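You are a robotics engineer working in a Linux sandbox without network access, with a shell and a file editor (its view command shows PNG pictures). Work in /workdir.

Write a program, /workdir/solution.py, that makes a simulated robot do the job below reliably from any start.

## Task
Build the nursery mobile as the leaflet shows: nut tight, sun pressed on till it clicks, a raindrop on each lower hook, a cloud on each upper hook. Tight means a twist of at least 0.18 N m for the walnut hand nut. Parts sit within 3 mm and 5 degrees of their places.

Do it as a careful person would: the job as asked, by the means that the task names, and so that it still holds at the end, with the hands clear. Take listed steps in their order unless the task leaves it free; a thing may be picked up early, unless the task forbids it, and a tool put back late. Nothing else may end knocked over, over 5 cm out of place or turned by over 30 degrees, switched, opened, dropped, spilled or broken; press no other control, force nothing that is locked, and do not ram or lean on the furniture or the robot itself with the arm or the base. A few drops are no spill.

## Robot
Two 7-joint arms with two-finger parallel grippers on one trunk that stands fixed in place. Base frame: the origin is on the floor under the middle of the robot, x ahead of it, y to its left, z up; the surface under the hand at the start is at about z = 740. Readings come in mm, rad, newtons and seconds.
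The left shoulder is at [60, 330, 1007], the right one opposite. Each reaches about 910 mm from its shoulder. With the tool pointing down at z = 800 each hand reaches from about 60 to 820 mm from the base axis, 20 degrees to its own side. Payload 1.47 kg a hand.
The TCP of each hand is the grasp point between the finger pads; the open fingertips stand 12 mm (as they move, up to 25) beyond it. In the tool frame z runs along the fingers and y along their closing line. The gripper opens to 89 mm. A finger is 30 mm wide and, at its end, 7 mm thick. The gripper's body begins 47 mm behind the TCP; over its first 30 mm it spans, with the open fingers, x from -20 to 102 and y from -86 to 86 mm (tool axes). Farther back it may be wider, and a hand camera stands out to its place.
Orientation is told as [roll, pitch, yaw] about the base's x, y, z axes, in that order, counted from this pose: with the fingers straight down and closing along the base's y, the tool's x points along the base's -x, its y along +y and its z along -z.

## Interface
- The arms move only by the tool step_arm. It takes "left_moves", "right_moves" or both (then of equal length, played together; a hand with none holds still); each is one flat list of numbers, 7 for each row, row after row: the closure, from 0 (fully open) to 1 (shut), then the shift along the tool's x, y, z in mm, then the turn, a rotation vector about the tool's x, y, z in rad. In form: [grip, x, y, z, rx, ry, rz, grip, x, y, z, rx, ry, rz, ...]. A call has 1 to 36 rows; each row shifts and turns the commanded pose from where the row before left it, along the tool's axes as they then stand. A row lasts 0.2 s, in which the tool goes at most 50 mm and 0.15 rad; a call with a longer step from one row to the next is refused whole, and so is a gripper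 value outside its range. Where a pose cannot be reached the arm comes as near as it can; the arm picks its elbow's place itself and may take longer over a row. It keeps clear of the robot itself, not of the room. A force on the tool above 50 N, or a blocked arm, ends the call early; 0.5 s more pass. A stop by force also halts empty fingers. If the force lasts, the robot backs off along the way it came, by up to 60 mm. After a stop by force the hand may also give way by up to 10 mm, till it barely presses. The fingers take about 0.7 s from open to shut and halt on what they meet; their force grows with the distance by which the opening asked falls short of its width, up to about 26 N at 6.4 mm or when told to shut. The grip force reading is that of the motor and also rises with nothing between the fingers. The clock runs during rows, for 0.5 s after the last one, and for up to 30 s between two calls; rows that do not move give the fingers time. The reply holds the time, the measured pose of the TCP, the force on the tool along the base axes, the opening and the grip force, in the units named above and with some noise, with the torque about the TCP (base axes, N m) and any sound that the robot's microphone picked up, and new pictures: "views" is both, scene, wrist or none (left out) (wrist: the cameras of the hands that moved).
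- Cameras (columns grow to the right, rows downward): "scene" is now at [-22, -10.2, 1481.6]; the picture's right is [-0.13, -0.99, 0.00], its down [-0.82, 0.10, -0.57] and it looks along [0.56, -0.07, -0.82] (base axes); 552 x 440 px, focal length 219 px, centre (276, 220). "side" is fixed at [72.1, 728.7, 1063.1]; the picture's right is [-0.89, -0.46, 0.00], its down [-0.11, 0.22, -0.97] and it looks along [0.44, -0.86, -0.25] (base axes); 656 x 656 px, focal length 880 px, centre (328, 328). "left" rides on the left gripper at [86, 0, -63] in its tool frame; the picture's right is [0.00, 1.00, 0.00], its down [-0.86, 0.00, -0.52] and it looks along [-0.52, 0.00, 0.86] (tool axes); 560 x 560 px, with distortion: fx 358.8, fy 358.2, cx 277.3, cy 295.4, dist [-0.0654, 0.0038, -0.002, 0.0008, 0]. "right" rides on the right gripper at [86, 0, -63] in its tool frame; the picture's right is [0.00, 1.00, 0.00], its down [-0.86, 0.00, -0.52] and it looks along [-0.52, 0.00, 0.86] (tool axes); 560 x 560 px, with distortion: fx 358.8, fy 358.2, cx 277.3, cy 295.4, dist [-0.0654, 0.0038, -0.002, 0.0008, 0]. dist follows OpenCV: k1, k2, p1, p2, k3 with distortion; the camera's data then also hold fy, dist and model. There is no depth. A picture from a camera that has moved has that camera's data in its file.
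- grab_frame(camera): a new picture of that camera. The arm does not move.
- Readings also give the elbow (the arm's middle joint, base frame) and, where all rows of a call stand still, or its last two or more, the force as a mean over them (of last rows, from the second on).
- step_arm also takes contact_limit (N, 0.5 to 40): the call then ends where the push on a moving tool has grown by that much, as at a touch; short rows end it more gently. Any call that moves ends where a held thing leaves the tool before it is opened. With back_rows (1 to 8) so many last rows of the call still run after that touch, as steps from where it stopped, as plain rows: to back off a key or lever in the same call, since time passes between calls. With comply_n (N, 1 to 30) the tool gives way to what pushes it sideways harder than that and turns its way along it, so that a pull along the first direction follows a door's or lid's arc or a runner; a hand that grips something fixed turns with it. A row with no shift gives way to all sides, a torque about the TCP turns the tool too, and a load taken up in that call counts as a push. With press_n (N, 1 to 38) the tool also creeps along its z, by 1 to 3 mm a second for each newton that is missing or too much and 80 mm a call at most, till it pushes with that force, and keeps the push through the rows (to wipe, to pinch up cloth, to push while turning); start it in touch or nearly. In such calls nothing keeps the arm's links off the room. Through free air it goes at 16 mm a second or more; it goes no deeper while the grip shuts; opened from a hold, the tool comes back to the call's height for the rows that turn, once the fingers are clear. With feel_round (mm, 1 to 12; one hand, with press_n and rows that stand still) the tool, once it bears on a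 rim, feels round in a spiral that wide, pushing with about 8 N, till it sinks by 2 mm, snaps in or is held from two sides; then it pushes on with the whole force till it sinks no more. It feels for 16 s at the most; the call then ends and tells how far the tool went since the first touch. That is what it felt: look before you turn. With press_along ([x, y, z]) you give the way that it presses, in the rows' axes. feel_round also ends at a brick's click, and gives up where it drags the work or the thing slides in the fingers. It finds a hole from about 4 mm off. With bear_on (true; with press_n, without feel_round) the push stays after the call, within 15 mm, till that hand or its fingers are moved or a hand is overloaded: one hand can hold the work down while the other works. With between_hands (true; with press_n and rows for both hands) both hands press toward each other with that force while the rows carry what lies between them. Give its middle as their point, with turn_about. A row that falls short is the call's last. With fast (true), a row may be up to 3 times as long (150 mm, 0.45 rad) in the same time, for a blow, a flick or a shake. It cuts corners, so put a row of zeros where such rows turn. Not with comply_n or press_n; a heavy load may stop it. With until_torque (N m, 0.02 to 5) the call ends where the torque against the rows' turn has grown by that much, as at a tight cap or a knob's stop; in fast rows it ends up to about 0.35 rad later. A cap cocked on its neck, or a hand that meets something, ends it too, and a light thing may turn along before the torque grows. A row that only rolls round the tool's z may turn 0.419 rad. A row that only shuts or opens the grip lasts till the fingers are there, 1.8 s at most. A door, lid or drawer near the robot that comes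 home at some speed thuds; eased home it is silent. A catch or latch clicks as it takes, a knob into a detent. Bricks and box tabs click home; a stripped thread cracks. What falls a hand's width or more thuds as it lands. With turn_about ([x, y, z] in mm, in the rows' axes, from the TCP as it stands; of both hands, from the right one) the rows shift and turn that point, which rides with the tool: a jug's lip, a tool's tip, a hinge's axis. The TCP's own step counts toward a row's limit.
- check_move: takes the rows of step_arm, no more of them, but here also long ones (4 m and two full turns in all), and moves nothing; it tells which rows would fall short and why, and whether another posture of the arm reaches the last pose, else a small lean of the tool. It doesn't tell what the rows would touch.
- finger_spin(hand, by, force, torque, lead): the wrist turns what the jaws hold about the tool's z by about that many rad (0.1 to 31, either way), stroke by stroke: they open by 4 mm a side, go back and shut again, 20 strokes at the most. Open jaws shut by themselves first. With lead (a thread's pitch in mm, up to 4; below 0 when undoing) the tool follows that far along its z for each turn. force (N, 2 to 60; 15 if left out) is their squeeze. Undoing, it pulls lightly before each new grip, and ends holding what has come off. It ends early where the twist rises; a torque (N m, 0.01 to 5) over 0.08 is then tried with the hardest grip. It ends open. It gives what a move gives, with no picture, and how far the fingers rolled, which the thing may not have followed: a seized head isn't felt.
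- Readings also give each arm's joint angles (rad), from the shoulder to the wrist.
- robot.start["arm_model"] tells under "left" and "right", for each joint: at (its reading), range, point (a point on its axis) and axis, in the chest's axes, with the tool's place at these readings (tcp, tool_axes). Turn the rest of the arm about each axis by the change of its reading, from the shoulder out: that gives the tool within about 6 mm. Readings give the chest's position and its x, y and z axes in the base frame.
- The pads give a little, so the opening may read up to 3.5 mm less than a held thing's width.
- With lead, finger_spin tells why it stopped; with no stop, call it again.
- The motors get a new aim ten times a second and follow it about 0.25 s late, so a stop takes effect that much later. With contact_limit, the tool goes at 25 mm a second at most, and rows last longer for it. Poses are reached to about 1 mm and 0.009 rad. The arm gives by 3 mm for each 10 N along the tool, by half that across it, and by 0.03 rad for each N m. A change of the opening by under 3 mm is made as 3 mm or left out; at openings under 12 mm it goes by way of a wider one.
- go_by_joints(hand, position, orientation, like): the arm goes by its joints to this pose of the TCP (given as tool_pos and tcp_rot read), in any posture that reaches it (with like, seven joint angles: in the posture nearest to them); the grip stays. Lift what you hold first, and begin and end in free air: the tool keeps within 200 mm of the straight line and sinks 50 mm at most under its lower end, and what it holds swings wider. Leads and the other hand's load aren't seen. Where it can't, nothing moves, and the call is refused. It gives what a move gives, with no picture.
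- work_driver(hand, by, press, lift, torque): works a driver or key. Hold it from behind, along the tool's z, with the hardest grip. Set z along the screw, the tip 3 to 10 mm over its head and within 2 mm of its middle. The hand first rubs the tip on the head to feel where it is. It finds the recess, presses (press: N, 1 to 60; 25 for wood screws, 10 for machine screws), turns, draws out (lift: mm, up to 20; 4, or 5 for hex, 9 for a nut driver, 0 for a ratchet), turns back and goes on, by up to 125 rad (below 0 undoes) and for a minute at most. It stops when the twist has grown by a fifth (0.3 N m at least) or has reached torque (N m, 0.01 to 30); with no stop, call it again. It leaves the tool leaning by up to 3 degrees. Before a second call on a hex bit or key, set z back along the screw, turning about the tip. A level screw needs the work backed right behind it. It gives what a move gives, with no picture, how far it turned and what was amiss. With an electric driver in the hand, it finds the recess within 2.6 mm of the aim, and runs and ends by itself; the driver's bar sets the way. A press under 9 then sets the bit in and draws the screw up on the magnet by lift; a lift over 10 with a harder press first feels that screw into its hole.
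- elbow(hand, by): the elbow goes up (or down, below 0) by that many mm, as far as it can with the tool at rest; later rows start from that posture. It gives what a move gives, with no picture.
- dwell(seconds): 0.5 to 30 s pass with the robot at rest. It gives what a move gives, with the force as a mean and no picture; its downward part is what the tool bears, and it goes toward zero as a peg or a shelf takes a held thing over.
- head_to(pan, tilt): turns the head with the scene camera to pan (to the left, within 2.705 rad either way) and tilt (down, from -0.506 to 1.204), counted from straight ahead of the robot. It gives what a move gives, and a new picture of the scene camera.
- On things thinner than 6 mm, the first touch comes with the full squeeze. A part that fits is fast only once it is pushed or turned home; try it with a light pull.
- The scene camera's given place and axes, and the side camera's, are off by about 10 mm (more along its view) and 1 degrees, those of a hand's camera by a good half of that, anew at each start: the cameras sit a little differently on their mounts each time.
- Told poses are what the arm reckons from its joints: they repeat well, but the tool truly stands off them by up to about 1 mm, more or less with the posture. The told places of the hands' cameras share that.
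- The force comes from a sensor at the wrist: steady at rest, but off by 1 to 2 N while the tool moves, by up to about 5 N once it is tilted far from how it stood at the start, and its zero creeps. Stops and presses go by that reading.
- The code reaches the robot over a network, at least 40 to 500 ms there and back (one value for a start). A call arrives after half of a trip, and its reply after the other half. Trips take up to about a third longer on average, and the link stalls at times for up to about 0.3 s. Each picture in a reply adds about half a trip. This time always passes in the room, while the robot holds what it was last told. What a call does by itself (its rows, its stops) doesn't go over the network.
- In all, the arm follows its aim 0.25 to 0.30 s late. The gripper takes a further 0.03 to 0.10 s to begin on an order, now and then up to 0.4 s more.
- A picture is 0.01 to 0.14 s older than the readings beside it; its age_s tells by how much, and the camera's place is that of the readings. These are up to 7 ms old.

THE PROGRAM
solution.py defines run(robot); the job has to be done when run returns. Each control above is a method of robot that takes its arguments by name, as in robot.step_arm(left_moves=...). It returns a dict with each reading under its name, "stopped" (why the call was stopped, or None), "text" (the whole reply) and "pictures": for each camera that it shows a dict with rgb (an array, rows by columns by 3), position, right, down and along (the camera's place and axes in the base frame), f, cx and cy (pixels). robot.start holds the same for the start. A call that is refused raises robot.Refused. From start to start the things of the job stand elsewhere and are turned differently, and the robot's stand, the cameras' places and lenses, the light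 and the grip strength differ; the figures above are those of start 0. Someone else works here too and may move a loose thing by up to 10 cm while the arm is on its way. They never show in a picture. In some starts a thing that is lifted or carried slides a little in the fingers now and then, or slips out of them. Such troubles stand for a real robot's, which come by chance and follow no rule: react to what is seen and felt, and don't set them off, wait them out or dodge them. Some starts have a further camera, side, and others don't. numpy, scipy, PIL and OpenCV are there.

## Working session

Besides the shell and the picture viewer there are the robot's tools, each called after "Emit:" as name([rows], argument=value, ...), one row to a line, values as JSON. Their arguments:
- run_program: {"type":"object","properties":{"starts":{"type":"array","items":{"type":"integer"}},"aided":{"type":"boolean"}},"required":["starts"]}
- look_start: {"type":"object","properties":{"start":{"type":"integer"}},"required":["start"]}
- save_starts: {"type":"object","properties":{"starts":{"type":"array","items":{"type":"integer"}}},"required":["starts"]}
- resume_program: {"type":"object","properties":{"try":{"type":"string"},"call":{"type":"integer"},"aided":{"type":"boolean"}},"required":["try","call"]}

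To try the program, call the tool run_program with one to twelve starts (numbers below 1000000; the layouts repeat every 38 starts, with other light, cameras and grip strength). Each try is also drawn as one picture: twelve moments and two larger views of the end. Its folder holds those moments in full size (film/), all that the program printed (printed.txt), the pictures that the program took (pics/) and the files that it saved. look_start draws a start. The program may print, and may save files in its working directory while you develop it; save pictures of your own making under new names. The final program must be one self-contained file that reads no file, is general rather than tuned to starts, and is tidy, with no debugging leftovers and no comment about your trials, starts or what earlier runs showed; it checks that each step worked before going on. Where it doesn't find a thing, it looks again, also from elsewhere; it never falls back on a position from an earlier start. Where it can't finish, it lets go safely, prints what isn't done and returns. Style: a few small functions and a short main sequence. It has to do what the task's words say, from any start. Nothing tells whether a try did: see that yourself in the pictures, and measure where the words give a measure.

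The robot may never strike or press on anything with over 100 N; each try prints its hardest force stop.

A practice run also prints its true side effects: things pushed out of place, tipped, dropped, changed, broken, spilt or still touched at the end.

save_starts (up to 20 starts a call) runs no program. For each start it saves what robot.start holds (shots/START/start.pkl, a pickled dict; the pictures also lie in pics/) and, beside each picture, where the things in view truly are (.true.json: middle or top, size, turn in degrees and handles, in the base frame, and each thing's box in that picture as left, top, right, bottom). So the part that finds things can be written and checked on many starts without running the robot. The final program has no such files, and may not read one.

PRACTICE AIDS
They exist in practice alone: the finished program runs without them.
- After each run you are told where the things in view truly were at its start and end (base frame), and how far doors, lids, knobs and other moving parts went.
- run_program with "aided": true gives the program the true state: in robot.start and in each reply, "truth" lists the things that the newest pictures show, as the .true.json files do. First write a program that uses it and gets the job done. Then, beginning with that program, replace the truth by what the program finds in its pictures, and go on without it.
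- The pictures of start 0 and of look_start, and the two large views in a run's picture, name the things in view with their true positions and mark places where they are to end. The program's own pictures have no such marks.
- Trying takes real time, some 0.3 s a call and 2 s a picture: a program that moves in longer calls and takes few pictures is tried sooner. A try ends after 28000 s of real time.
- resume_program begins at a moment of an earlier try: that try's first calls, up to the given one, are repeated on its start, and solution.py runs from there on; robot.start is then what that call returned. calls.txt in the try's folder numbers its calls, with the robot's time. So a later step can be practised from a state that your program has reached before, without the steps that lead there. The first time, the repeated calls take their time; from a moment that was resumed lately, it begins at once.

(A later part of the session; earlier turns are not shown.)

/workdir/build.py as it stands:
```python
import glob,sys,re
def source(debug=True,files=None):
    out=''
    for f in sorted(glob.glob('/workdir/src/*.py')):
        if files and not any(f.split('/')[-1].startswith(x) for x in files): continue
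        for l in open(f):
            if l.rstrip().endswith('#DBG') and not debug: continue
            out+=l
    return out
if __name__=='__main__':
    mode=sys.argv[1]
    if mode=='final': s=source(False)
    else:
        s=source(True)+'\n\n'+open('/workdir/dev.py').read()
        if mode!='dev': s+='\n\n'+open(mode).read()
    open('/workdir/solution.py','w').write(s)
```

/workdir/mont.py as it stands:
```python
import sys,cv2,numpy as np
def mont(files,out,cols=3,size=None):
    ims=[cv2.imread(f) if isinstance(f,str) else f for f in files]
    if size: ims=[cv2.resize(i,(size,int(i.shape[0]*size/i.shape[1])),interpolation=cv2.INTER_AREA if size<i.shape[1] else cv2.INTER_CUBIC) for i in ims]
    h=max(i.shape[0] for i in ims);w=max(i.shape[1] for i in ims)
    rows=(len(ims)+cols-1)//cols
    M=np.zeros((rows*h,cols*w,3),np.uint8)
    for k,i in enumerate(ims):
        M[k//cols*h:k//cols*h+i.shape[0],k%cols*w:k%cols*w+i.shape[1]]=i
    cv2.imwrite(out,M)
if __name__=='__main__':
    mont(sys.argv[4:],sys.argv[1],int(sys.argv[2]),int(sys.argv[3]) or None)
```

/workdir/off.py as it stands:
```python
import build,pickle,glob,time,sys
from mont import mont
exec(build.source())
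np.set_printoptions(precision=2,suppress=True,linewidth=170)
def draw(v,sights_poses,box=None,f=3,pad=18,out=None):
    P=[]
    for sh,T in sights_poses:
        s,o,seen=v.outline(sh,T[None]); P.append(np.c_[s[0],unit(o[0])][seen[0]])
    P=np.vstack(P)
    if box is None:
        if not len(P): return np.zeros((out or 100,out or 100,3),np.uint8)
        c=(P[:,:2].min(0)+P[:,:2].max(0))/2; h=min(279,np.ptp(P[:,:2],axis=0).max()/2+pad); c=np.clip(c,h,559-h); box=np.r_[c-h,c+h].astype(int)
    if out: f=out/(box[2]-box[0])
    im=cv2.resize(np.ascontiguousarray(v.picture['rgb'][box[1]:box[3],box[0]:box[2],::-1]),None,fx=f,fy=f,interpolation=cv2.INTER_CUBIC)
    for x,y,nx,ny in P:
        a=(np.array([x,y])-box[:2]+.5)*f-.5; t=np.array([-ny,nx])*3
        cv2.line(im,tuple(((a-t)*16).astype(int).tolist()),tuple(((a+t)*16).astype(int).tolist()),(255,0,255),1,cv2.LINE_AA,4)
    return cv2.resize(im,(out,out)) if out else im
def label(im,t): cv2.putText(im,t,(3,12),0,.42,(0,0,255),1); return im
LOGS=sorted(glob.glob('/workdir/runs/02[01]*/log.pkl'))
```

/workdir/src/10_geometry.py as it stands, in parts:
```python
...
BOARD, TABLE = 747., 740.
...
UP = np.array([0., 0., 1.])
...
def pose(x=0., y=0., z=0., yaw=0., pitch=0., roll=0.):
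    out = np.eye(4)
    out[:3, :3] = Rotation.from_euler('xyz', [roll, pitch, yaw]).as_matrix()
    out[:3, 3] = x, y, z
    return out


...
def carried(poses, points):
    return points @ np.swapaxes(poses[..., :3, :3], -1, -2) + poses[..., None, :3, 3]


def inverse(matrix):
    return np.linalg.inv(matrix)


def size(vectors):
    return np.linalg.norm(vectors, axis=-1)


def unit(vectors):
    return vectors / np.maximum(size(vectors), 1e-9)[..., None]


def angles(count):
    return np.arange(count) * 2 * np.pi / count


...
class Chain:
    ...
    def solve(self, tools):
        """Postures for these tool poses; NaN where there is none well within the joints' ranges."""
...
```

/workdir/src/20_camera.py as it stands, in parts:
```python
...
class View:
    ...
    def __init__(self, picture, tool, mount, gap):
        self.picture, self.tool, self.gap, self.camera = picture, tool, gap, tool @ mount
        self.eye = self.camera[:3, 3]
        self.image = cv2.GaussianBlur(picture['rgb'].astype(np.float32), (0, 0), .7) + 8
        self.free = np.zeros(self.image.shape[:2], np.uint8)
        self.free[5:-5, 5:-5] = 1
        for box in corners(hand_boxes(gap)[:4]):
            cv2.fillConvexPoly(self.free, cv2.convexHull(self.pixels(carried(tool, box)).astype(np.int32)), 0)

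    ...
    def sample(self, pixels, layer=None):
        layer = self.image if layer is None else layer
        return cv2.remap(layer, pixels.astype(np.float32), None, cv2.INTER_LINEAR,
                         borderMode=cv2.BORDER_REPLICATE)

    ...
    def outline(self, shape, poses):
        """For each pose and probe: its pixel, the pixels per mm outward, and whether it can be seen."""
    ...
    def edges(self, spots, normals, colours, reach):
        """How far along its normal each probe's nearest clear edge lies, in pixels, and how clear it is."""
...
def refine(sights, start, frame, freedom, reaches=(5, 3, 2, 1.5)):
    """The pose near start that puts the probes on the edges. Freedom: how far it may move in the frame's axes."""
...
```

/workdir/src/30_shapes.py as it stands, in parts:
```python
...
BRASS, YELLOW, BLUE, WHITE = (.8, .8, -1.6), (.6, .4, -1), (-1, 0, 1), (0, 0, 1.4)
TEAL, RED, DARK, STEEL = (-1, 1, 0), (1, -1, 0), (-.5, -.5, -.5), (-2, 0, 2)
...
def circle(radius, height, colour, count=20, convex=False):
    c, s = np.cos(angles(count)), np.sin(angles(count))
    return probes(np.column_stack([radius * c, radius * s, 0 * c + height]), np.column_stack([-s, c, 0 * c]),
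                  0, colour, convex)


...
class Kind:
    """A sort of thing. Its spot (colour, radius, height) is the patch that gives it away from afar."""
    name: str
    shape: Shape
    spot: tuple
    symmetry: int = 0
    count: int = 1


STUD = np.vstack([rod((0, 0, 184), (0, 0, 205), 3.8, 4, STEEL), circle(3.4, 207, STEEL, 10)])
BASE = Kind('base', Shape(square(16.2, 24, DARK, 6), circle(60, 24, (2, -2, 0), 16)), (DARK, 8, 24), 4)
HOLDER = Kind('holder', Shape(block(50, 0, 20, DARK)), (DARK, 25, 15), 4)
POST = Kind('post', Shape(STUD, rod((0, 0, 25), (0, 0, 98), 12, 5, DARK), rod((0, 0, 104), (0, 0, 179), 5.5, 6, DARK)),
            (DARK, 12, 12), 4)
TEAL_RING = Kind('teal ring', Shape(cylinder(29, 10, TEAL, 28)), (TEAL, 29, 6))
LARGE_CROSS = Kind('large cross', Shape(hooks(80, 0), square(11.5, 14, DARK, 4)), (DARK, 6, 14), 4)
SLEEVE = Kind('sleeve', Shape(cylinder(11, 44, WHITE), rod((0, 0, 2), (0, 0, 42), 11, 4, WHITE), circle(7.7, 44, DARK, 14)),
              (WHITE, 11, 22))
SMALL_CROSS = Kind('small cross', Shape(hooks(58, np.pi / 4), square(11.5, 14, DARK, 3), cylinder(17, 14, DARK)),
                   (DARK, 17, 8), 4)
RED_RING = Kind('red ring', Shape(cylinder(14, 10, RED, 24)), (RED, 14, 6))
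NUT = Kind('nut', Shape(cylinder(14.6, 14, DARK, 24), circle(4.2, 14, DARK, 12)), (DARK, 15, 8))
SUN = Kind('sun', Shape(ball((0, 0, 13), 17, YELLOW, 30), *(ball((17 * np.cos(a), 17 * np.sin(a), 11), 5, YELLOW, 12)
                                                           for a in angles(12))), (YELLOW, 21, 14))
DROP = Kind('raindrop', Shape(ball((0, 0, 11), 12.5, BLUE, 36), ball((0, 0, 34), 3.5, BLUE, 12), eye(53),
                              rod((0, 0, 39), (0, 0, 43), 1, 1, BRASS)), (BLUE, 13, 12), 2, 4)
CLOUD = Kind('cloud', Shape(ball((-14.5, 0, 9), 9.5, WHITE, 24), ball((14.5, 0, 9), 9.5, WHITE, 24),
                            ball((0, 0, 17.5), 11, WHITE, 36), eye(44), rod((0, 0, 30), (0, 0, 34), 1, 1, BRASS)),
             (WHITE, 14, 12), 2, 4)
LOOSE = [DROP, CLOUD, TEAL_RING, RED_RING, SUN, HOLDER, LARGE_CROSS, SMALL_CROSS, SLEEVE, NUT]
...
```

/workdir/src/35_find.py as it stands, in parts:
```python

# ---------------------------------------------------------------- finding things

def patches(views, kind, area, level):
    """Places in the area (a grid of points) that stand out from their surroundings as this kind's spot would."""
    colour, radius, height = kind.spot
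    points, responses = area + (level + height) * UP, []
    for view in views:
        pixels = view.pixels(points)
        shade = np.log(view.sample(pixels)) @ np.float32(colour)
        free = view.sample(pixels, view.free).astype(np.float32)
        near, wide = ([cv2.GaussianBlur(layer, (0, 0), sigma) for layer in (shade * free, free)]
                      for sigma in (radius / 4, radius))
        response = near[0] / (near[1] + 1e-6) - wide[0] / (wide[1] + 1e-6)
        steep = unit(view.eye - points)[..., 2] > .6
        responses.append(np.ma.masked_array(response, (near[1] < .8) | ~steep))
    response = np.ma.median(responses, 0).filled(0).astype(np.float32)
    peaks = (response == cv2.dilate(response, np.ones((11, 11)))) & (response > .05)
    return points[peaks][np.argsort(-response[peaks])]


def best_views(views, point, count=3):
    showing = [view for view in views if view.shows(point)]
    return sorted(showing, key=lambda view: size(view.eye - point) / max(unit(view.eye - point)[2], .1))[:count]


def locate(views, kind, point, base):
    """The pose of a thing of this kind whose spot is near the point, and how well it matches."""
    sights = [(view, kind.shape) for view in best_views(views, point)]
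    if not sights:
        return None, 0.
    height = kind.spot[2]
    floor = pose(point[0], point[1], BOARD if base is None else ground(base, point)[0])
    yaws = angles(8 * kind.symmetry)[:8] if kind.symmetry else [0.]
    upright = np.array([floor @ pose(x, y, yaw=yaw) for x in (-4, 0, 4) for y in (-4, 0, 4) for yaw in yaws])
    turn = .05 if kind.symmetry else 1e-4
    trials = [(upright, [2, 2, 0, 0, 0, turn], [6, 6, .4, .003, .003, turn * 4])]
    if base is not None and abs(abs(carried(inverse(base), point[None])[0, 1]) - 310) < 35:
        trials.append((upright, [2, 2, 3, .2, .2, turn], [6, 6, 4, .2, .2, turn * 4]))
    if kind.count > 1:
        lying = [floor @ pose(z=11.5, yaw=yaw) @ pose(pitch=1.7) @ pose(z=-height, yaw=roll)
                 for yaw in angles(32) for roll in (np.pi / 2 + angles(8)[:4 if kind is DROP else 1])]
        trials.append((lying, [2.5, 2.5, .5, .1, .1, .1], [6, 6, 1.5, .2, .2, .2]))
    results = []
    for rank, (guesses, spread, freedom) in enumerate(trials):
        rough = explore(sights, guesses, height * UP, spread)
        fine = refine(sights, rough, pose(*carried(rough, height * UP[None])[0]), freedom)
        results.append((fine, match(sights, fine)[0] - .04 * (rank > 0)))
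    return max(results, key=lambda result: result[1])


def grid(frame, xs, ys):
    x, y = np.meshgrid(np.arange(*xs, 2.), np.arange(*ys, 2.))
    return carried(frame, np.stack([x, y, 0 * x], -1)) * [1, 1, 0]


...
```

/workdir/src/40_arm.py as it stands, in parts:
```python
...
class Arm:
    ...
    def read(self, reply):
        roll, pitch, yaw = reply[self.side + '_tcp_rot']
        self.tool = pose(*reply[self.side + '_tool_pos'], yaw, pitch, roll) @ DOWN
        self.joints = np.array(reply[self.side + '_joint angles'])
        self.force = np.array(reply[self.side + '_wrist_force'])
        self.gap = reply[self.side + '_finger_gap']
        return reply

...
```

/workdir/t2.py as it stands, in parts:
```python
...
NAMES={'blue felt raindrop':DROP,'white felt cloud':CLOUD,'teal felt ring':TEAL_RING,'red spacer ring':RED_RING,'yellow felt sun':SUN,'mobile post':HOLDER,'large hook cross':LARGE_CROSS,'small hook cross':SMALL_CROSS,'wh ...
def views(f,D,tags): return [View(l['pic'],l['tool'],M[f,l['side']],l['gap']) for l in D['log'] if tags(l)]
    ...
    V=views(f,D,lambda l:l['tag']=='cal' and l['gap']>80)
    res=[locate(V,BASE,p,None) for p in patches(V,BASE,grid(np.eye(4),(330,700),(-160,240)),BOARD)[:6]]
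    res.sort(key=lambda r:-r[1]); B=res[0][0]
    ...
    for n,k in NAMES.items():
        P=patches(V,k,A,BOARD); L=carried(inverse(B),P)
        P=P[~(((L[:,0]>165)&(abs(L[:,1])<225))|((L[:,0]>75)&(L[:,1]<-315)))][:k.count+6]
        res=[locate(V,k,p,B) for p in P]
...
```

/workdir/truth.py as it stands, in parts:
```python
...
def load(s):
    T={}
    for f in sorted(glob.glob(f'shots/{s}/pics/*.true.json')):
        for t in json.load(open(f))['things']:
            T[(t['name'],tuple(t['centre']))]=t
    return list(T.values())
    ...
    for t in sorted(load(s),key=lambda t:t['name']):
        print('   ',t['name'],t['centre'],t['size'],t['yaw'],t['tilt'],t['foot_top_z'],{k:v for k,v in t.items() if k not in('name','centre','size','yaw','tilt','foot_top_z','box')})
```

View /workdir/v/a.png

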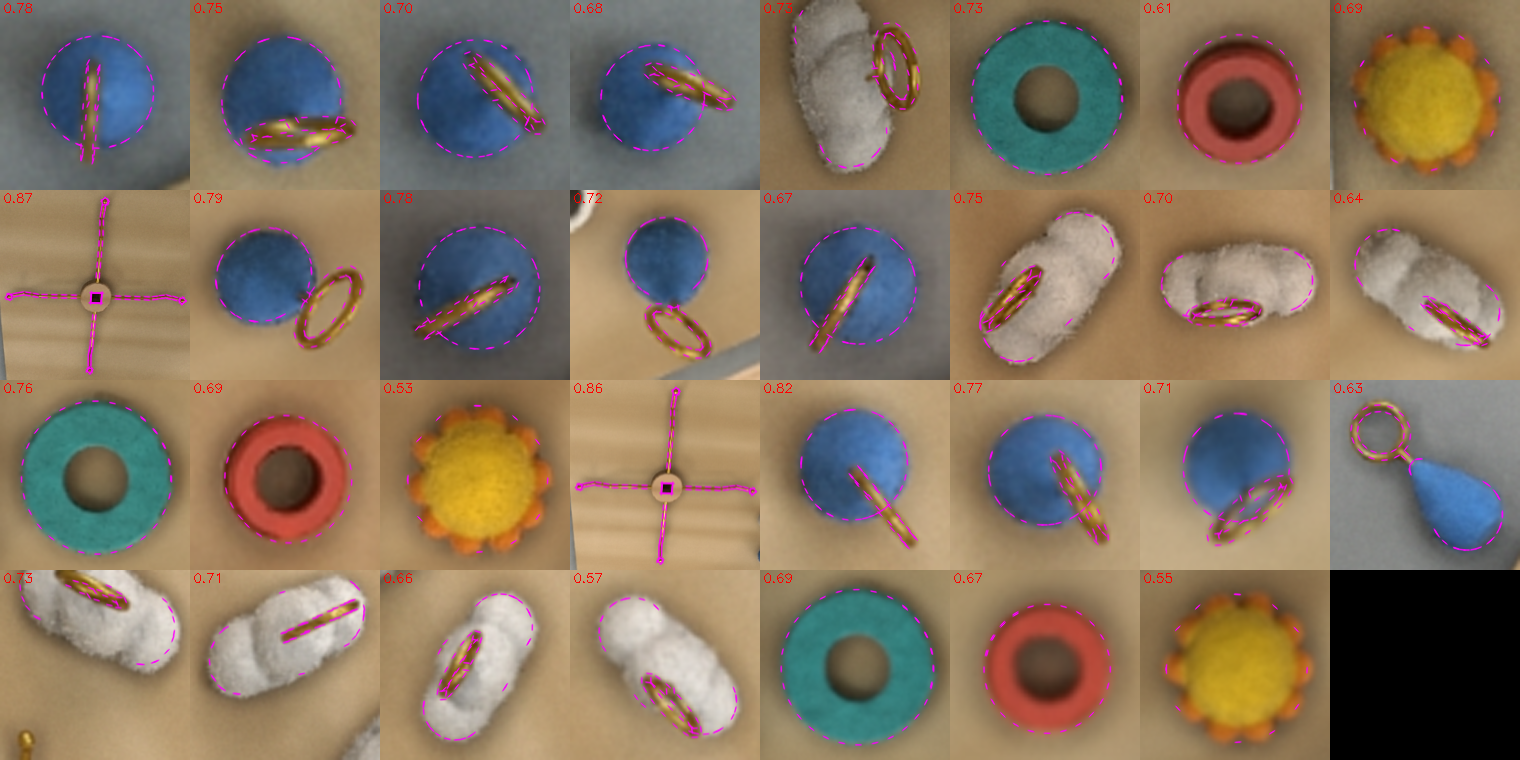

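```bash
cd /workdir/src && python - <<'EOF'
s=open('35_find.py').read()
a=s.index('def patches');b=s.index('def best_views')
s=s[:a]+'''def patches(views, kind, area):
    """Places in the area (a grid of points) that stand out to all sides as this kind's spot would, best first."""
    colour, inner, outer, height = kind.spot
    points, responses = area + (BOARD - 2 + height) * UP, []
    around = np.column_stack([np.cos(angles(12)), np.sin(angles(12))]) / GRID
    for view in views:
        pixels = view.pixels(points)
        shade = cv2.GaussianBlur(np.log(view.sample(pixels)) @ np.float32(colour), (0, 0), 1)
        inside, outside = ([np.roll(shade, np.rint(way * radius).astype(int), (0, 1)) for way in around]
                           for radius in (inner, outer))
        hidden = (view.sample(pixels, view.free) == 0) | (unit(view.eye - points)[..., 2] < .6)
        responses.append(np.ma.masked_array(np.sort(np.subtract(inside, outside), 0)[1:5].mean(0), hidden))
    response = cv2.GaussianBlur(np.ma.median(responses, 0).filled(0).astype(np.float32), (0, 0), 1.5)
    peaks = (response == cv2.dilate(response, np.ones((13, 13)))) & (response > .08)
    return points[peaks][np.argsort(-response[peaks])]


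'''+s[b:]
s=s.replace("height = kind.spot[2]","height = kind.spot[3]").replace("np.arange(*xs, 2.), np.arange(*ys, 2.)","np.arange(*xs, GRID), np.arange(*ys, GRID)")
s=s.replace("finding things\n","finding things\n\nGRID = 2.\n\n")
open('35_find.py','w').write(s)
s=open('30_shapes.py').read()
for a,b in (("(DARK, 8, 24)","(DARK, 3, 18, 26)"),("(DARK, 25, 15)","(DARK, 19, 42, 15)"),("(DARK, 12, 12)","(DARK, 6, 20, 12)"),("(TEAL, 29, 6)","(TEAL, 22, 37, 7)"),("(DARK, 6, 14)","(DARK, 1, 11, 16)"),("(WHITE, 11, 22)","(WHITE, 6, 26, 22)"),("(DARK, 17, 8)","(DARK, 11, 26, 9)"),("(RED, 14, 6)","(RED, 10, 21, 7)"),("(DARK, 15, 8)","(DARK, 9, 23, 9)"),("(YELLOW, 21, 14)","(YELLOW, 12, 30, 14)"),("(BLUE, 13, 12)","(BLUE, 7, 24, 12)"),("(WHITE, 14, 12)","(WHITE, 6, 32, 12)")):
    assert a in s; s=s.replace(a,b)
s=s.replace("(colour, radius, height)","(colour, inner and outer radius, height)")
open('30_shapes.py','w').write(s)
EOF
cd /workdir; sed -i 's/,BOARD)\[:6\]/)[:6]/; s/patches(V,k,A,BOARD)/patches(V,k,A)/; s/P=P\[~(((L/P=P[~((L[:,0]<-220)|((L/' t2.py;  python t2.py 2 9
```

```text
021_start1/ base [ 1.05 -0.74] -0.011724170809446322 [0.54 0.41 0.36 0.28 0.28 0.27]
   raindrop #0 0.75 e0.9,1.3 y0 MISSEDMISSEDMISSED false 0.21
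   cloud #1 0.76 e0.6,1.0 y-0|#0 0.73 e-0.1,1.2 y-1|#3 0.50 e0.3,1.2 y2|#2 0.40 e1.8,3.3 y-2 t9/15  false 0.15
   teal ring #0 0.73 e-0.9,-0.9  false 0.00
   red ring #0 0.61 e-0.8,0.3  false 0.00
   sun #0 0.69 e1.5,0.6  false 0.14
   holder #2 0.55 e-0.9,-1.0 y0  false 0.26
   large cross #0 0.87 e-1.5,-0.2 y-0  false 0.41
   small cross #1 0.80 e0.8,0.9 y-0  false 0.23
   sleeve  MISSED false 0.36
   nut #0 0.88 e0.6,1.1  false 0.49
   time 15.396704196929932
021_start12 base [0.06 0.03] -0.003903234879716111 [0.55 0.39 0.31 0.3  0.26 0.25]
   raindrop #0 0.79 e0.1,1.2 y1|#1 0.72 e-0.3,0.0 y-0 MISSEDMISSED false 0.28
   cloud #2 0.75 e1.0,1.6 y-1|#0 0.70 e0.9,1.2 y0|#1 0.64 e0.3,1.2 y1 MISSED false 0.14
   teal ring  MISSED false 0.00
   red ring #0 0.69 e-0.1,1.4  false 0.00
   sun #0 0.53 e-0.6,0.6  false 0.11
   holder #0 0.61 e-1.4,-0.1 y-0  false 0.14
   large cross #0 0.86 e-1.7,-0.1 y-0  false 0.39
   small cross #1 0.81 e0.8,1.5 y-0  false 0.17
   sleeve  MISSED false 0.27
   nut #0 0.87 e0.4,1.3  false 0.41
   time 14.50227427482605
021_start20 base [0.73 2.23] -0.01666426836646351 [0.57 0.29 0.27 0.23 0.18 0.17]
   raindrop #0 0.82 e1.5,1.6 y-0|#1 0.78 e1.4,1.3 y-0|#2 0.71 e1.3,1.1 y-0 MISSED false 0.24
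   cloud #1 0.73 e2.0,0.6 y0|#2 0.71 e1.8,1.7 y0|#0 0.66 e1.6,1.6 y0|#3 0.57 e1.6,1.5 y-0  false 0.21
   teal ring #0 0.69 e0.8,1.1  false 0.00
   red ring #0 0.67 e1.3,0.8  false 0.00
   sun #0 0.55 e1.6,1.7  false 0.13
   holder #0 0.64 e1.1,1.3 y0  false 0.17
   large cross #0 0.78 e0.9,0.9 y-0  false 0.35
   small cross #1 0.77 e2.0,1.7 y-1  false 0.17
   sleeve  MISSED false 0.25
   nut #1 0.80 e1.7,2.1  false 0.50
   time 15.36887812614441
021_start24 base [-0.05 -0.69] -0.01386047688337455 [0.55 0.31 0.24 0.21 0.19 0.18]
   raindrop #2 0.77 e0.2,0.7 y-0 t100/101|#0 0.73 e0.3,0.8 y0|#1 0.71 e-0.3,0.9 y-1|#3 0.69 e0.7,1.0 y-1  false 0.24
   cloud #0 0.81 e0.6,1.3 y0 t91/90|#2 0.70 e0.1,0.5 y0|#6 0.58 e0.8,0.7 y-1|#3 0.34 e-5.8,1.1 y2 t24/0  false 0.20
   teal ring  MISSED false 0.00
   red ring #0 0.63 e-0.4,-0.8  false 0.00
   sun #0 0.63 e0.9,1.4  false 0.00
   holder #1 0.75 e-0.2,-0.3 y-1  false 0.36
   large cross  MISSED false 0.40
   small cross #1 0.82 e0.3,0.9 y-0  false 0.15
   sleeve  MISSED false 0.25
   nut #0 0.83 e0.4,0.0  false 0.57
   time 15.253309965133667
021_start31 base [-0.46  2.18] -0.004089817443167609 [0.55 0.32 0.28 0.26 0.25 0.24]
   raindrop #2 0.81 e1.7,1.6 y0|#1 0.80 e1.9,1.4 y0|#0 0.73 e0.4,1.4 y-1 MISSED false 0.22
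   cloud #0 0.70 e-0.2,1.6 y-1|#2 0.67 e1.5,1.6 y-1 MISSEDMISSED false 0.12
   teal ring #0 0.72 e-0.9,0.4  false 0.00
   red ring #0 0.70 e1.6,1.6  false 0.00
   sun #0 0.59 e1.8,1.5  false 0.00
   holder #1 0.60 e-0.7,0.3 y-0  false 0.19
   large cross #0 0.77 e-1.4,-0.0 y-0  false 0.31
   small cross #0 0.82 e1.7,1.4 y-0  false 0.16
   sleeve  MISSED false 0.16
   nut #2 0.80 e-1.2,-0.2  false 0.43
   time 13.619446277618408
021_start34 base [ 1.01 -1.29] -0.0052410695970069865 [0.55 0.37 0.29 0.2  0.2  0.19]
   raindrop #0 0.77 e-0.3,0.4 y-0 MISSEDMISSEDMISSED false 0.22
   cloud #1 0.64 e1.1,-0.3 y-0|#0 0.61 e0.5,0.2 y0|#2 0.58 e1.1,-0.2 y-2 MISSED false 0.14
   teal ring #0 0.75 e-0.8,0.1  false 0.00
   red ring #0 0.59 e0.2,0.4  false 0.36
   sun #0 0.62 e2.2,-0.5  false 0.11
   holder #1 0.56 e-1.2,-0.3 y-1  false 0.23
   large cross #0 0.61 e-1.2,-0.3 y-0  false 0.37
   small cross #1 0.76 e1.5,-0.4 y-0  false 0.14
   sleeve  MISSED false 0.22
   nut #0 0.85 e1.4,-0.4  false 0.47
   time 15.651537418365479
021_start4/ base [0.05 1.03] -0.0020498122203096436 [0.43 0.24 0.21 0.19 0.19 0.16]
   raindrop #1 0.71 e2.0,0.6 y-0|#2 0.64 e0.6,1.4 y1|#0 0.52 e1.1,1.1 y4 MISSED false 0.20
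   cloud #1 0.46 e1.3,0.9 y4 MISSEDMISSEDMISSED false 0.15
   teal ring #0 0.72 e-2.1,-1.4  false 0.00
   red ring #0 0.60 e0.4,1.5  false 0.00
   sun #0 0.63 e1.5,1.1  false 0.13
   holder #0 0.58 e-2.4,-1.6 y-1  false 0.26
   large cross #0 0.62 e-2.2,-0.2 y-0  false 0.36
   small cross #0 0.78 e1.8,1.1 y-0  false 0.17
   sleeve  MISSED false 0.07
   nut #4 0.72 e2.1,0.0 t23/21  false 0.43
   time 14.51125955581665
```

```bash
cd /workdir; cat > t3.py <<'EOF'
from t2 import *
f=LOGS[int(sys.argv[1])]; D=pickle.load(open(f,'rb')); B=pose(*D['base'],747,-.024)
V=views(f,D,lambda l:l['tag']=='survey' or (l['tag']=='cal' and l['gap']>80))
A=grid(B,(-240,220),(-420,320))
ims=[]
for v in V:
    px=v.pixels(A+757*UP); im=v.sample(px)[...,::-1].clip(0,255).astype(np.uint8).copy(); im[(v.sample(px,v.free)==0)|(unit(v.eye-A-757*UP)[...,2]<.6)]//=3
    for k,c in((DROP,(0,0,255)),(CLOUD,(0,255,0))):
        for p in carried(inverse(B),patches(V,k,A)[:10]): cv2.circle(im,(int((p[0]+240)/2),int((p[1]+420)/2)),2,c,-1)
    ims.append(cv2.resize(im,None,fx=1.4,fy=1.4))
mont(ims,'v/a.png',5)
EOF
python t3.py 2
```

```text
(no output)
```

View /workdir/v/a.png

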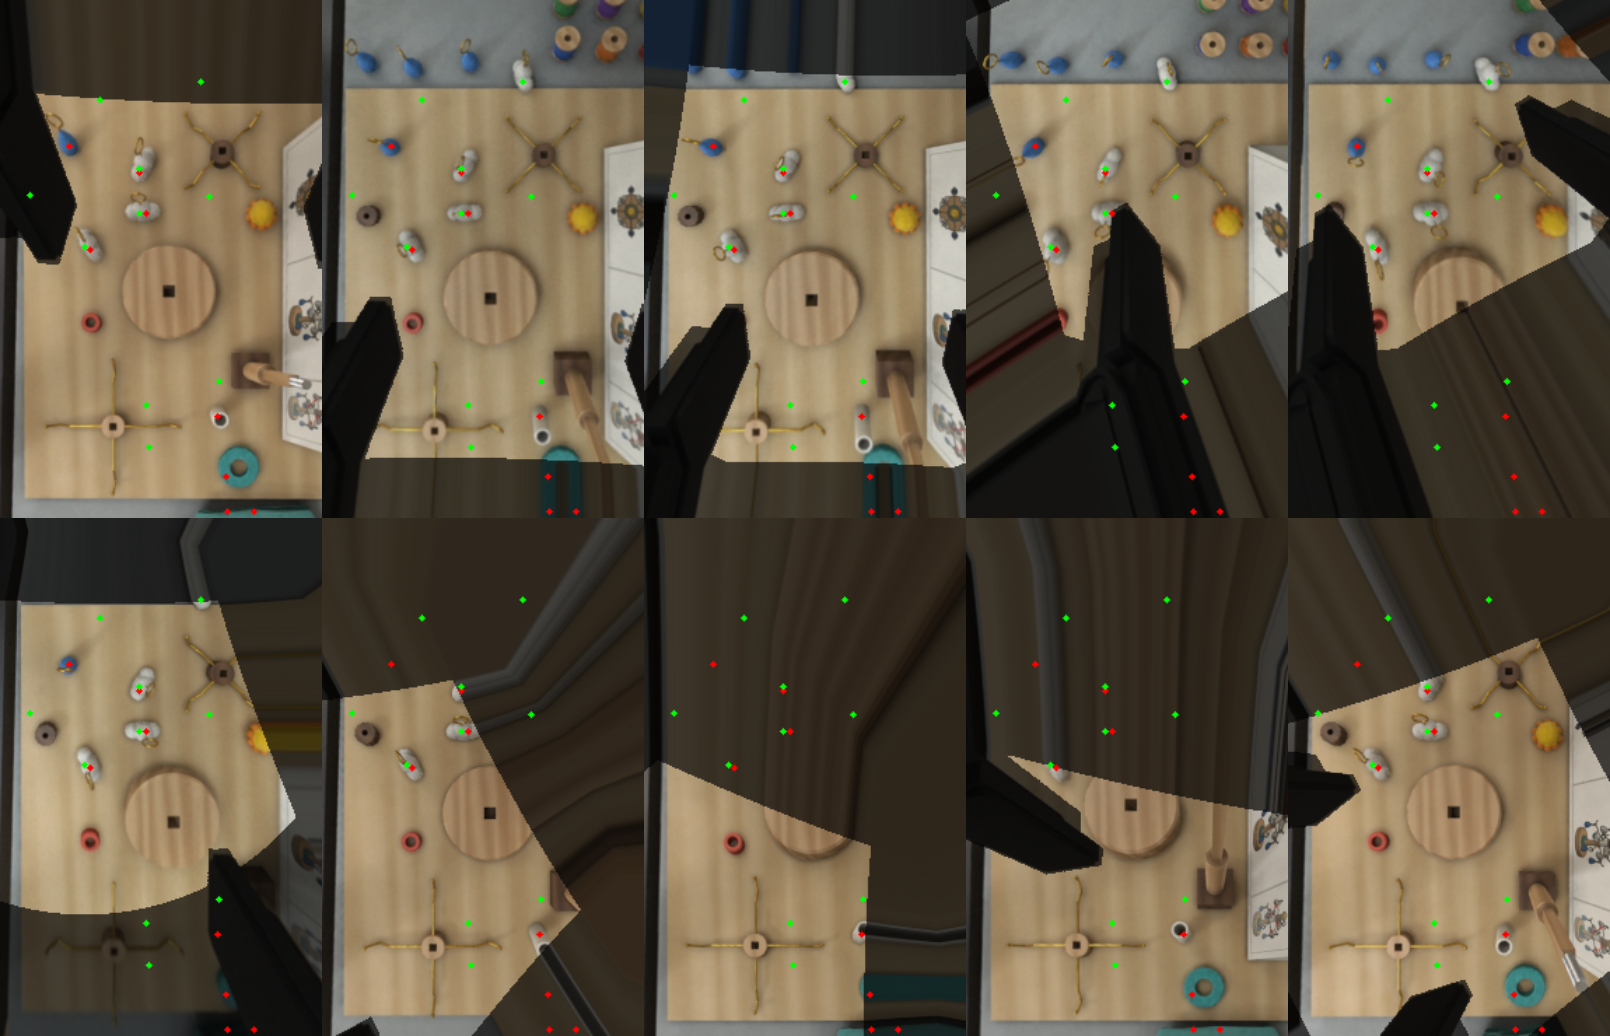

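```bash
cd /workdir; sed -i 's/np.ma.median(responses, 0)/np.ma.median(np.ma.stack(responses), 0)/' src/35_find.py; sed -i 's/self.free\[5:-5, 5:-5\] = 1/self.free[5:-50, 5:-5] = 1/' src/20_camera.py; (python t2.py 0 4 > v/o1.txt &  python t2.py 4 9 > v/o2.txt; wait); cat v/o1.txt v/o2.txt | grep -E "base|MISS|raindrop|cloud|sleeve" | cut -c1-190
```

```text
020_start19 base [ 75.24 165.78] -0.17704796012209933 [0.36 0.33 0.31 0.24 0.23 0.22]
   raindrop #0 0.82 e0.7,0.1 y0|#1 0.70 e1.0,0.3 y0|#2 0.67 e0.7,0.4 y0|#3 0.66 e1.0,0.7 y-2  false 0.20
   cloud #2 0.67 e0.2,1.2 y-1|#1 0.64 e1.0,0.6 y0 t89/90|#0 0.53 e0.3,1.5 y0 t90/90|#3 0.48 e0.6,0.1 y-2 t10/10  false 0.16
   sleeve #5 0.70 e-1.3,0.8  false 0.25
020_start37 base [ 0.26 -3.36] -0.031190212297649067 [0.64 0.38 0.33 0.29 0.25 0.24]
   raindrop #0 0.68 e-0.7,-1.9 y0|#2 0.63 e-1.0,-0.3 y-2 t96/95|#3 0.62 e-0.7,-1.2 y1|#1 0.58 e-0.5,-1.3 y-4  false 0.20
   cloud #0 0.63 e-0.8,-0.1 y-0 t104/103|#4 0.60 e-0.5,-1.5 y-0|#3 0.49 e0.6,-2.2 y1|#2 0.34 e0.3,0.7 y-2  false 0.20
   sleeve  MISSED false 0.24
021_start1/ base [ 1.05 -0.74] -0.011724170809446322 [0.54 0.41 0.3  0.29 0.29 0.26]
   raindrop #2 0.78 e0.4,1.0 y-0|#0 0.75 e0.9,1.3 y1|#1 0.70 e0.6,0.6 y1|#3 0.68 e0.5,0.8 y1  false 0.19
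   cloud #2 0.76 e0.6,1.0 y-0|#1 0.73 e-0.1,1.2 y-1|#0 0.65 e0.9,0.4 y-1 t15/15|#4 0.50 e0.3,1.2 y2  false 0.23
   sleeve  MISSED false 0.36
021_start12 base [0.06 0.03] -0.003903234879716111 [0.55 0.39 0.38 0.31 0.26 0.25]
   raindrop #0 0.79 e0.1,1.2 y1|#2 0.78 e0.9,1.8 y1|#1 0.72 e-0.3,0.0 y-0|#3 0.67 e1.5,1.5 y-0  false 0.19
   cloud #0 0.81 e0.6,2.3 y-1 t103/103|#1 0.75 e1.0,1.6 y-1|#2 0.70 e0.9,1.2 y0|#4 0.64 e0.3,1.2 y1  false 0.48
   sleeve  MISSED false 0.31
021_start20 base [0.73 2.23] -0.01666426836646351 [0.57 0.31 0.3  0.27 0.27 0.23]
   raindrop #0 0.82 e1.5,1.6 y-0|#1 0.78 e1.4,1.3 y-0|#3 0.72 e1.5,0.6 y-1 t102/102|#2 0.71 e1.3,1.1 y-0  false 0.23
   cloud #0 0.73 e2.0,0.6 y0|#1 0.71 e1.8,1.7 y0|#2 0.66 e1.6,1.6 y0|#3 0.57 e1.6,1.5 y-0  false 0.19
   sleeve #3 0.75 e0.7,1.5  false 0.26
021_start24 base [-0.05 -0.7 ] -0.01283185954292898 [0.56 0.39 0.34 0.24 0.2  0.18]
   raindrop #2 0.77 e0.2,0.6 y-0 t100/101|#0 0.73 e0.3,0.8 y0|#1 0.71 e-0.3,0.9 y-1|#3 0.69 e0.7,1.0 y-2  false 0.42
   cloud #0 0.81 e0.6,1.3 y0 t91/90|#4 0.70 e0.1,0.5 y0|#8 0.58 e0.8,0.7 y-1|#3 0.34 e-5.8,1.1 y2 t24/0  false 0.24
   sleeve #1 0.71 e-0.8,-1.9  false 0.30
021_start31 base [-0.46  2.18] -0.004089817443167609 [0.55 0.37 0.33 0.32 0.25 0.24]
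   raindrop #0 0.81 e1.7,1.6 y0|#2 0.80 e1.9,1.4 y0|#3 0.77 e1.4,0.9 y0 t99/101|#1 0.73 e0.4,1.4 y-1  false 0.19
   cloud #3 0.76 e1.9,0.1 y-0|#1 0.70 e-0.2,1.6 y-1|#0 0.67 e1.5,1.6 y-1|#9 0.53 e1.6,0.9 y2  false 0.18
   sleeve  MISSED false 0.41
021_start34 base [ 1.01 -1.29] -0.0052410695970069865 [0.55 0.37 0.29 0.26 0.21 0.2 ]
   raindrop #0 0.77 e-0.3,0.4 y-0|#1 0.73 e1.2,-0.3 y1|#2 0.69 e0.7,-0.2 y-1 t92/93|#3 0.61 e0.9,-0.2 y-0  false 0.26
   cloud #0 0.67 e1.3,-0.4 y-1 t89/90|#4 0.64 e1.1,-0.3 y-0|#1 0.61 e0.5,0.2 y0|#2 0.58 e1.1,-0.2 y-2  false 0.25
   sleeve  MISSED false 0.32
021_start4/ base [0.05 1.03] -0.0020498122203096436 [0.43 0.34 0.32 0.22 0.21 0.2 ]
   raindrop #3 0.75 e1.8,0.6 y-0|#0 0.71 e2.0,0.6 y-0|#2 0.64 e0.6,1.4 y1|#1 0.53 e1.3,1.0 y3  false 0.19
   cloud #0 0.71 e1.9,1.0 y0|#3 0.57 e2.0,0.6 y1|#2 0.46 e1.3,0.9 y4 MISSED false 0.49
   sleeve #1 0.65 e-2.6,-0.4  false 0.22
```

```bash
cd /workdir; cat > t4.py <<'EOF'
from t2 import *
from collections import defaultdict
S=defaultdict(list); C=[]; OFF=defaultdict(list)
rng=np.random.default_rng(0)
for f in LOGS:
    D=pickle.load(open(f,'rb')); B=pose(*D['base'],747,-.024)
    V=views(f,D,lambda l:l['tag']!='cal')
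    items=[(NAMES[t['name']],pose(t['centre'][0],t['centre'][1],747 if t['foot_top_z'][0]>743 else 740,np.radians(t['yaw'])),t) for t in D['truth'] if t['tilt']==0]+[(BASE,B,None)]
    items+=[(POST,pose(z=2)@T,t) for k,T,t in items if k is HOLDER]
    for k,T,t in items:
        for v in best_views(V,T[:3,3]+(150*UP if k is POST else 0),3):
            T1=refine([(v,k.shape)],T,T,[2,2,.1,.001,.001,.02],(4,3,2))
            if k is POST: T1=T
            for TT,out in((T1,None),(pose(*rng.normal(size=2)*12)@T1,C)):
                sp,o,seen=v.outline(k.shape,TT[None]); w=np.maximum(1.,1.8/size(o)); d=np.where(k.shape.radius>0,np.minimum(k.shape.radius,w),w)
                a=v.sample(sp-o*d[...,None]); b=v.sample(sp+o*w[...,None]); c=(2*(a-b)/(a+b))[0]
                if out is not None: C.append(c[seen[0]]); continue
                off,cl=v.edges(sp[0],unit(o[0]),k.shape.colour,2.5)
                for i in np.where(seen[0])[0]:
                    key=(k.name+('@table' if T[2,3]<743 else ''),tuple(k.shape.colour[i].tolist()),float(k.shape.radius[i]) if k.shape.radius[i] else float(-k.shape.point[i,2].round()) if k is not POST else 0)
                    S[key].append(c[i]); OFF[key].append((off[i]/size(o[0,i]),cl[i]))
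C=np.vstack(C); Cc=C.T@C/len(C)
for key in sorted(S):
    X=np.array(S[key]); 
    if len(X)<30: continue
    mu=np.median(X,0); w=np.linalg.solve(Cc*.5+np.cov(X.T)+np.eye(3)*.003,mu); w/=w@mu; now=X@key[1]; new=X@w; O=np.array(OFF[key])
    print(key,len(X),'mu',mu,'w',w,'now',np.percentile(now,[10,50]),'lda',np.percentile(new,[10,50]),'off %.2f iqr %.2f clear %.2f'%(np.median(O[:,0]),np.ptp(np.percentile(O[:,0],[25,75])),np.median(O[:,1])))
EOF
python t4.py
```

```text
('base', (-0.5, -0.5, -0.5), -24.0) 582 mu [-0.95 -1.03 -1.13] w [-0.12 -0.32 -0.5 ] now [1.1  1.55] lda [0.71 1.  ] off 0.07 iqr 0.12 clear 0.54
('base', (2.0, -2.0, 0.0), -24.0) 303 mu [0.03 0.03 0.05] w [ 2.8   5.68 15.07] now [-0.04 -0.01] lda [-0.27  0.98] off -0.74 iqr 2.53 clear 0.00
('cloud', (0.0, 0.0, 1.4), 9.5) 1445 mu [0.21 0.29 0.43] w [-0.59  1.29  1.76] now [0.31 0.6 ] lda [0.51 1.  ] off 0.20 iqr 0.42 clear 0.19
('cloud', (0.0, 0.0, 1.4), 11.0) 279 mu [0.08 0.17 0.35] w [-3.51  4.69  1.5 ] now [-0.4   0.49] lda [-0.65  1.03] off -0.36 iqr 0.81 clear 0.22
('cloud', (0.8, 0.8, -1.6), 1.0) 132 mu [-0.22 -0.36 -0.76] w [-0.59  0.08 -1.17] now [-0.15  0.79] lda [-0.05  1.02] off 0.04 iqr 0.47 clear 0.24
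('cloud', (0.8, 0.8, -1.6), 1.15) 1687 mu [-0.18 -0.32 -0.82] w [ 0.25  0.91 -1.63] now [0.33 0.94] lda [0.31 1.01] off 0.02 iqr 0.33 clear 0.30
('cloud@table', (0.0, 0.0, 1.4), 9.5) 170 mu [0.41 0.38 0.35] w [ 1.8   1.18 -0.52] now [0.2  0.49] lda [0.43 1.  ] off 0.15 iqr 0.48 clear 0.17
('cloud@table', (0.0, 0.0, 1.4), 11.0) 32 mu [0.36 0.32 0.3 ] w [ 2.97  0.31 -0.6 ] now [0.27 0.42] lda [0.58 1.01] off -0.21 iqr 0.56 clear 0.17
('cloud@table', (0.8, 0.8, -1.6), 1.15) 190 mu [-0.15 -0.32 -0.73] w [ 1.65 -0.67 -1.4 ] now [0.2  0.72] lda [0.04 0.91] off 0.10 iqr 0.39 clear 0.25
('holder', (-0.5, -0.5, -0.5), -20.0) 158 mu [-0.21 -0.28 -0.24] w [ 1.9  -6.42  1.6 ] now [-0.1   0.36] lda [-0.05  1.03] off 0.18 iqr 0.63 clear 0.13
('holder', (-0.5, -0.5, -0.5), -17.0) 43 mu [-0.35 -0.43 -0.44] w [ 0.53 -3.54  0.79] now [0.26 0.6 ] lda [0.43 1.02] off -0.18 iqr 0.21 clear 0.21
('holder', (-0.5, -0.5, -0.5), -10.0) 43 mu [-0.32 -0.4  -0.41] w [ 0.18 -3.35  0.72] now [0.4  0.56] lda [0.74 0.97] off -0.15 iqr 0.25 clear 0.21
('holder', (-0.5, -0.5, -0.5), -3.0) 44 mu [-0.41 -0.48 -0.53] w [ 0.18 -2.48  0.24] now [0.41 0.71] lda [0.61 1.01] off -0.20 iqr 0.20 clear 0.24
('holder', (-0.5, -0.5, -0.5), -0.0) 111 mu [-0.29 -0.37 -0.38] w [ 1.31 -5.73  1.92] now [-0.    0.53] lda [0.34 1.  ] off 0.18 iqr 0.32 clear 0.18
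('large cross', (-0.5, -0.5, -0.5), -14.0) 371 mu [-0.81 -0.89 -1.  ] w [-0.3  -0.45 -0.36] now [0.95 1.35] lda [0.7 1. ] off -0.53 iqr 0.20 clear 0.48
('large cross', (0.8, 0.8, -1.6), 1.7) 1332 mu [-0.03 -0.13 -0.62] w [ 0.4   2.06 -2.05] now [0.43 0.81] lda [0.61 0.92] off 0.08 iqr 0.30 clear 0.26
('large cross', (0.8, 0.8, -1.6), 2.7) 466 mu [-0.08 -0.17 -0.56] w [ 0.44  2.61 -2.65] now [0.28 0.68] lda [0.46 1.01] off -0.27 iqr 0.75 clear 0.22
('nut', (-0.5, -0.5, -0.5), -14.0) 651 mu [-0.43 -0.5  -0.47] w [ 3.07 -7.07  2.65] now [0.33 0.7 ] lda [0.65 0.99] off -0.05 iqr 0.42 clear 0.26
('nut', (-0.5, -0.5, -0.5), -0.0) 230 mu [-0.45 -0.51 -0.56] w [ 0.06 -2.09  0.08] now [0.4  0.76] lda [0.57 1.  ] off 0.20 iqr 0.61 clear 0.26
('post', (-2.0, 0.0, 2.0), 0) 202 mu [-0.07 -0.03  0.05] w [-4.55 -7.38  9.39] now [-0.11  0.25] lda [-0.63  1.06] off 0.27 iqr 1.33 clear 0.13
('post', (-2.0, 0.0, 2.0), 3.8) 187 mu [-0.11 -0.02  0.13] w [-1.76 -4.02  5.34] now [-0.02  0.44] lda [-0.02  0.8 ] off 0.25 iqr 1.39 clear 0.18
('post', (-0.5, -0.5, -0.5), 5.5) 288 mu [ 0.01  0.   -0.01] w [ 58.76  21.26 -52.35] now [-0.26 -0.01] lda [-5.41  1.01] off -0.15 iqr 2.47 clear 0.07
('post', (-0.5, -0.5, -0.5), 12.0) 240 mu [0.32 0.34 0.31] w [ 1.63  3.18 -1.99] now [-1.   -0.48] lda [-0.13  0.98] off -1.34 iqr 2.84 clear 0.05
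('raindrop', (-1.0, 0.0, 1.0), 3.5) 142 mu [-0.46 -0.31  0.06] w [-0.8  -1.78  1.23] now [0.17 0.55] lda [0.6  0.99] off -0.72 iqr 1.22 clear 0.20
('raindrop', (-1.0, 0.0, 1.0), 12.5) 1970 mu [-0.58 -0.21  0.21] w [-1.7   0.52  0.57] now [0.65 0.79] lda [0.81 1.01] off 0.10 iqr 0.30 clear 0.23
('raindrop', (0.8, 0.8, -1.6), 1.0) 119 mu [-0.1  -0.22 -0.6 ] w [-1.53  2.41 -2.29] now [-0.16  0.68] lda [-0.15  0.94] off 0.06 iqr 0.52 clear 0.25
('raindrop', (0.8, 0.8, -1.6), 1.15) 1544 mu [-0.15 -0.27 -0.75] w [-0.99  2.25 -1.94] now [0.24 0.89] lda [0.28 0.95] off 0.07 iqr 0.46 clear 0.28
('raindrop@table', (-1.0, 0.0, 1.0), 3.5) 48 mu [-0.4  -0.19  0.04] w [-3.39  1.92  0.32] now [0.18 0.4 ] lda [0.41 0.87] off -0.77 iqr 1.01 clear 0.17
('raindrop@table', (-1.0, 0.0, 1.0), 12.5) 809 mu [-0.36 -0.07  0.19] w [-3.07  2.46  0.42] now [0.39 0.56] lda [0.64 1.01] off 0.14 iqr 0.38 clear 0.17
('raindrop@table', (0.8, 0.8, -1.6), 1.0) 48 mu [-0.06 -0.15 -0.57] w [-2.37  4.06 -2.61] now [-0.17  0.77] lda [-0.09  0.77] off 0.17 iqr 0.61 clear 0.25
('raindrop@table', (0.8, 0.8, -1.6), 1.15) 638 mu [ 0.14 -0.1  -0.64] w [ 0.89  0.13 -1.39] now [0.36 1.08] lda [0.34 1.04] off 0.08 iqr 0.44 clear 0.34
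('red ring', (1.0, -1.0, 0.0), -10.0) 375 mu [ 0.08 -0.39 -0.37] w [ 1.68 -2.54  0.32] now [0.27 0.49] lda [0.59 1.04] off -0.49 iqr 0.60 clear 0.16
('red ring', (1.0, -1.0, 0.0), -0.0) 277 mu [-0.11 -0.56 -0.6 ] w [ 1.14 -2.05  0.02] now [0.29 0.48] lda [0.79 1.04] off -0.37 iqr 0.41 clear 0.15
('sleeve', (-0.5, -0.5, -0.5), -44.0) 315 mu [-0.85 -0.87 -0.92] w [-0.48 -0.25 -0.41] now [0.94 1.31] lda [0.71 1.  ] off -0.33 iqr 0.20 clear 0.42
('sleeve', (0.0, 0.0, 1.4), -44.0) 268 mu [0.25 0.36 0.56] w [-0.98 -0.16  2.34] now [0.64 0.78] lda [0.84 1.  ] off -0.21 iqr 0.14 clear 0.28
('sleeve', (0.0, 0.0, 1.4), -0.0) 204 mu [0.01 0.07 0.18] w [-5.24 -1.09  6.07] now [-0.12  0.25] lda [0.59 1.07] off -0.70 iqr 1.09 clear 0.11
('sleeve', (0.0, 0.0, 1.4), 11.0) 181 mu [0.2  0.27 0.4 ] w [-1.22  0.55  2.7 ] now [0.12 0.57] lda [0.25 0.99] off 0.07 iqr 0.34 clear 0.22
('small cross', (-0.5, -0.5, -0.5), -14.0) 569 mu [-0.55 -0.58 -0.64] w [-0.01 -2.24  0.48] now [0.29 0.89] lda [0.48 1.02] off -0.42 iqr 0.33 clear 0.33
('small cross', (-0.5, -0.5, -0.5), -0.0) 244 mu [-0.39 -0.47 -0.52] w [ 0.21 -1.7  -0.55] now [0.21 0.69] lda [0.29 1.  ] off -0.46 iqr 0.36 clear 0.23
('small cross', (0.8, 0.8, -1.6), 1.7) 1410 mu [ 0.12  0.04 -0.54] w [ 0.28  1.82 -1.66] now [0.54 0.94] lda [0.65 0.94] off 0.03 iqr 0.27 clear 0.30
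('small cross', (0.8, 0.8, -1.6), 2.7) 454 mu [-0.01 -0.08 -0.52] w [ 0.12  2.85 -2.36] now [0.26 0.76] lda [0.45 0.97] off -0.17 iqr 0.57 clear 0.24
('sun', (0.6, 0.4, -1.0), 5.0) 372 mu [ 0.12 -0.07 -0.43] w [ 1.56 -0.19 -1.87] now [0.2  0.53] lda [0.49 1.07] off -0.08 iqr 1.34 clear 0.15
('teal ring', (-1.0, 1.0, 0.0), -10.0) 456 mu [-0.52  0.06  0.25] w [-1.6   0.4   0.59] now [0.28 0.61] lda [0.54 1.05] off -0.38 iqr 0.58 clear 0.19
('teal ring', (-1.0, 1.0, 0.0), -0.0) 221 mu [-0.53 -0.06  0.11] w [-1.79  0.17  0.6 ] now [0.24 0.52] lda [0.64 1.07] off -0.49 iqr 0.98 clear 0.16
```

```bash
cd /workdir; python - <<'EOF'
from off import *
ims=[]
for r in ('007','008','009','010','017'):
    f=glob.glob(f'runs/{r}*/log.pkl')
    if not f: continue
    L=pickle.load(open(f[0],'rb')); print(r,[l.get('tag') for l in L])
    for l in L:
        ims.append(label(cv2.resize(l['pic']['rgb'][130:480,105:455,::-1],(265,265),interpolation=cv2.INTER_AREA),r+' '+str(l.get('tag'))))
for f in LOGS[2:]:
    D=pickle.load(open(f,'rb'))
    ims+=[cv2.resize(l['pic']['rgb'][60:410,105:455,::-1],(265,265),interpolation=cv2.INTER_AREA) for l in D['log'] if 'post' in l['tag']][:2]
print(len(ims))
mont(ims[:36],'v/a.png',6)
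EOF
```

```text
007 ['post', 'post', 'post', 'large', 'large', 'teal', 'sleeve', 'sleeve', 'cloud', 'drop', 'small', 'small', 'nut']
008 ['pre', 'lift', 'above', 'in', 'teal pre', 'teal shut', 'teal above', 'teal down', 'teal off', 'cross pre', 'cross shut', 'cross above', 'cross down', 'off']
009 ['sleeve pre', 'sleeve shut', 'sleeve above', 'sleeve down', 'small pre', 'small shut', 'small above', 'small down', 'red pre', 'red shut', 'red above', 'red down', 'nut pre', 'nut shut', 'nut above', 'nut down']
010 ['nut pre', 'nut shut', 'nut above', 'after']
017 ['sun high', 'sun pre', 'shut', 'sun above', 'end']
64
```

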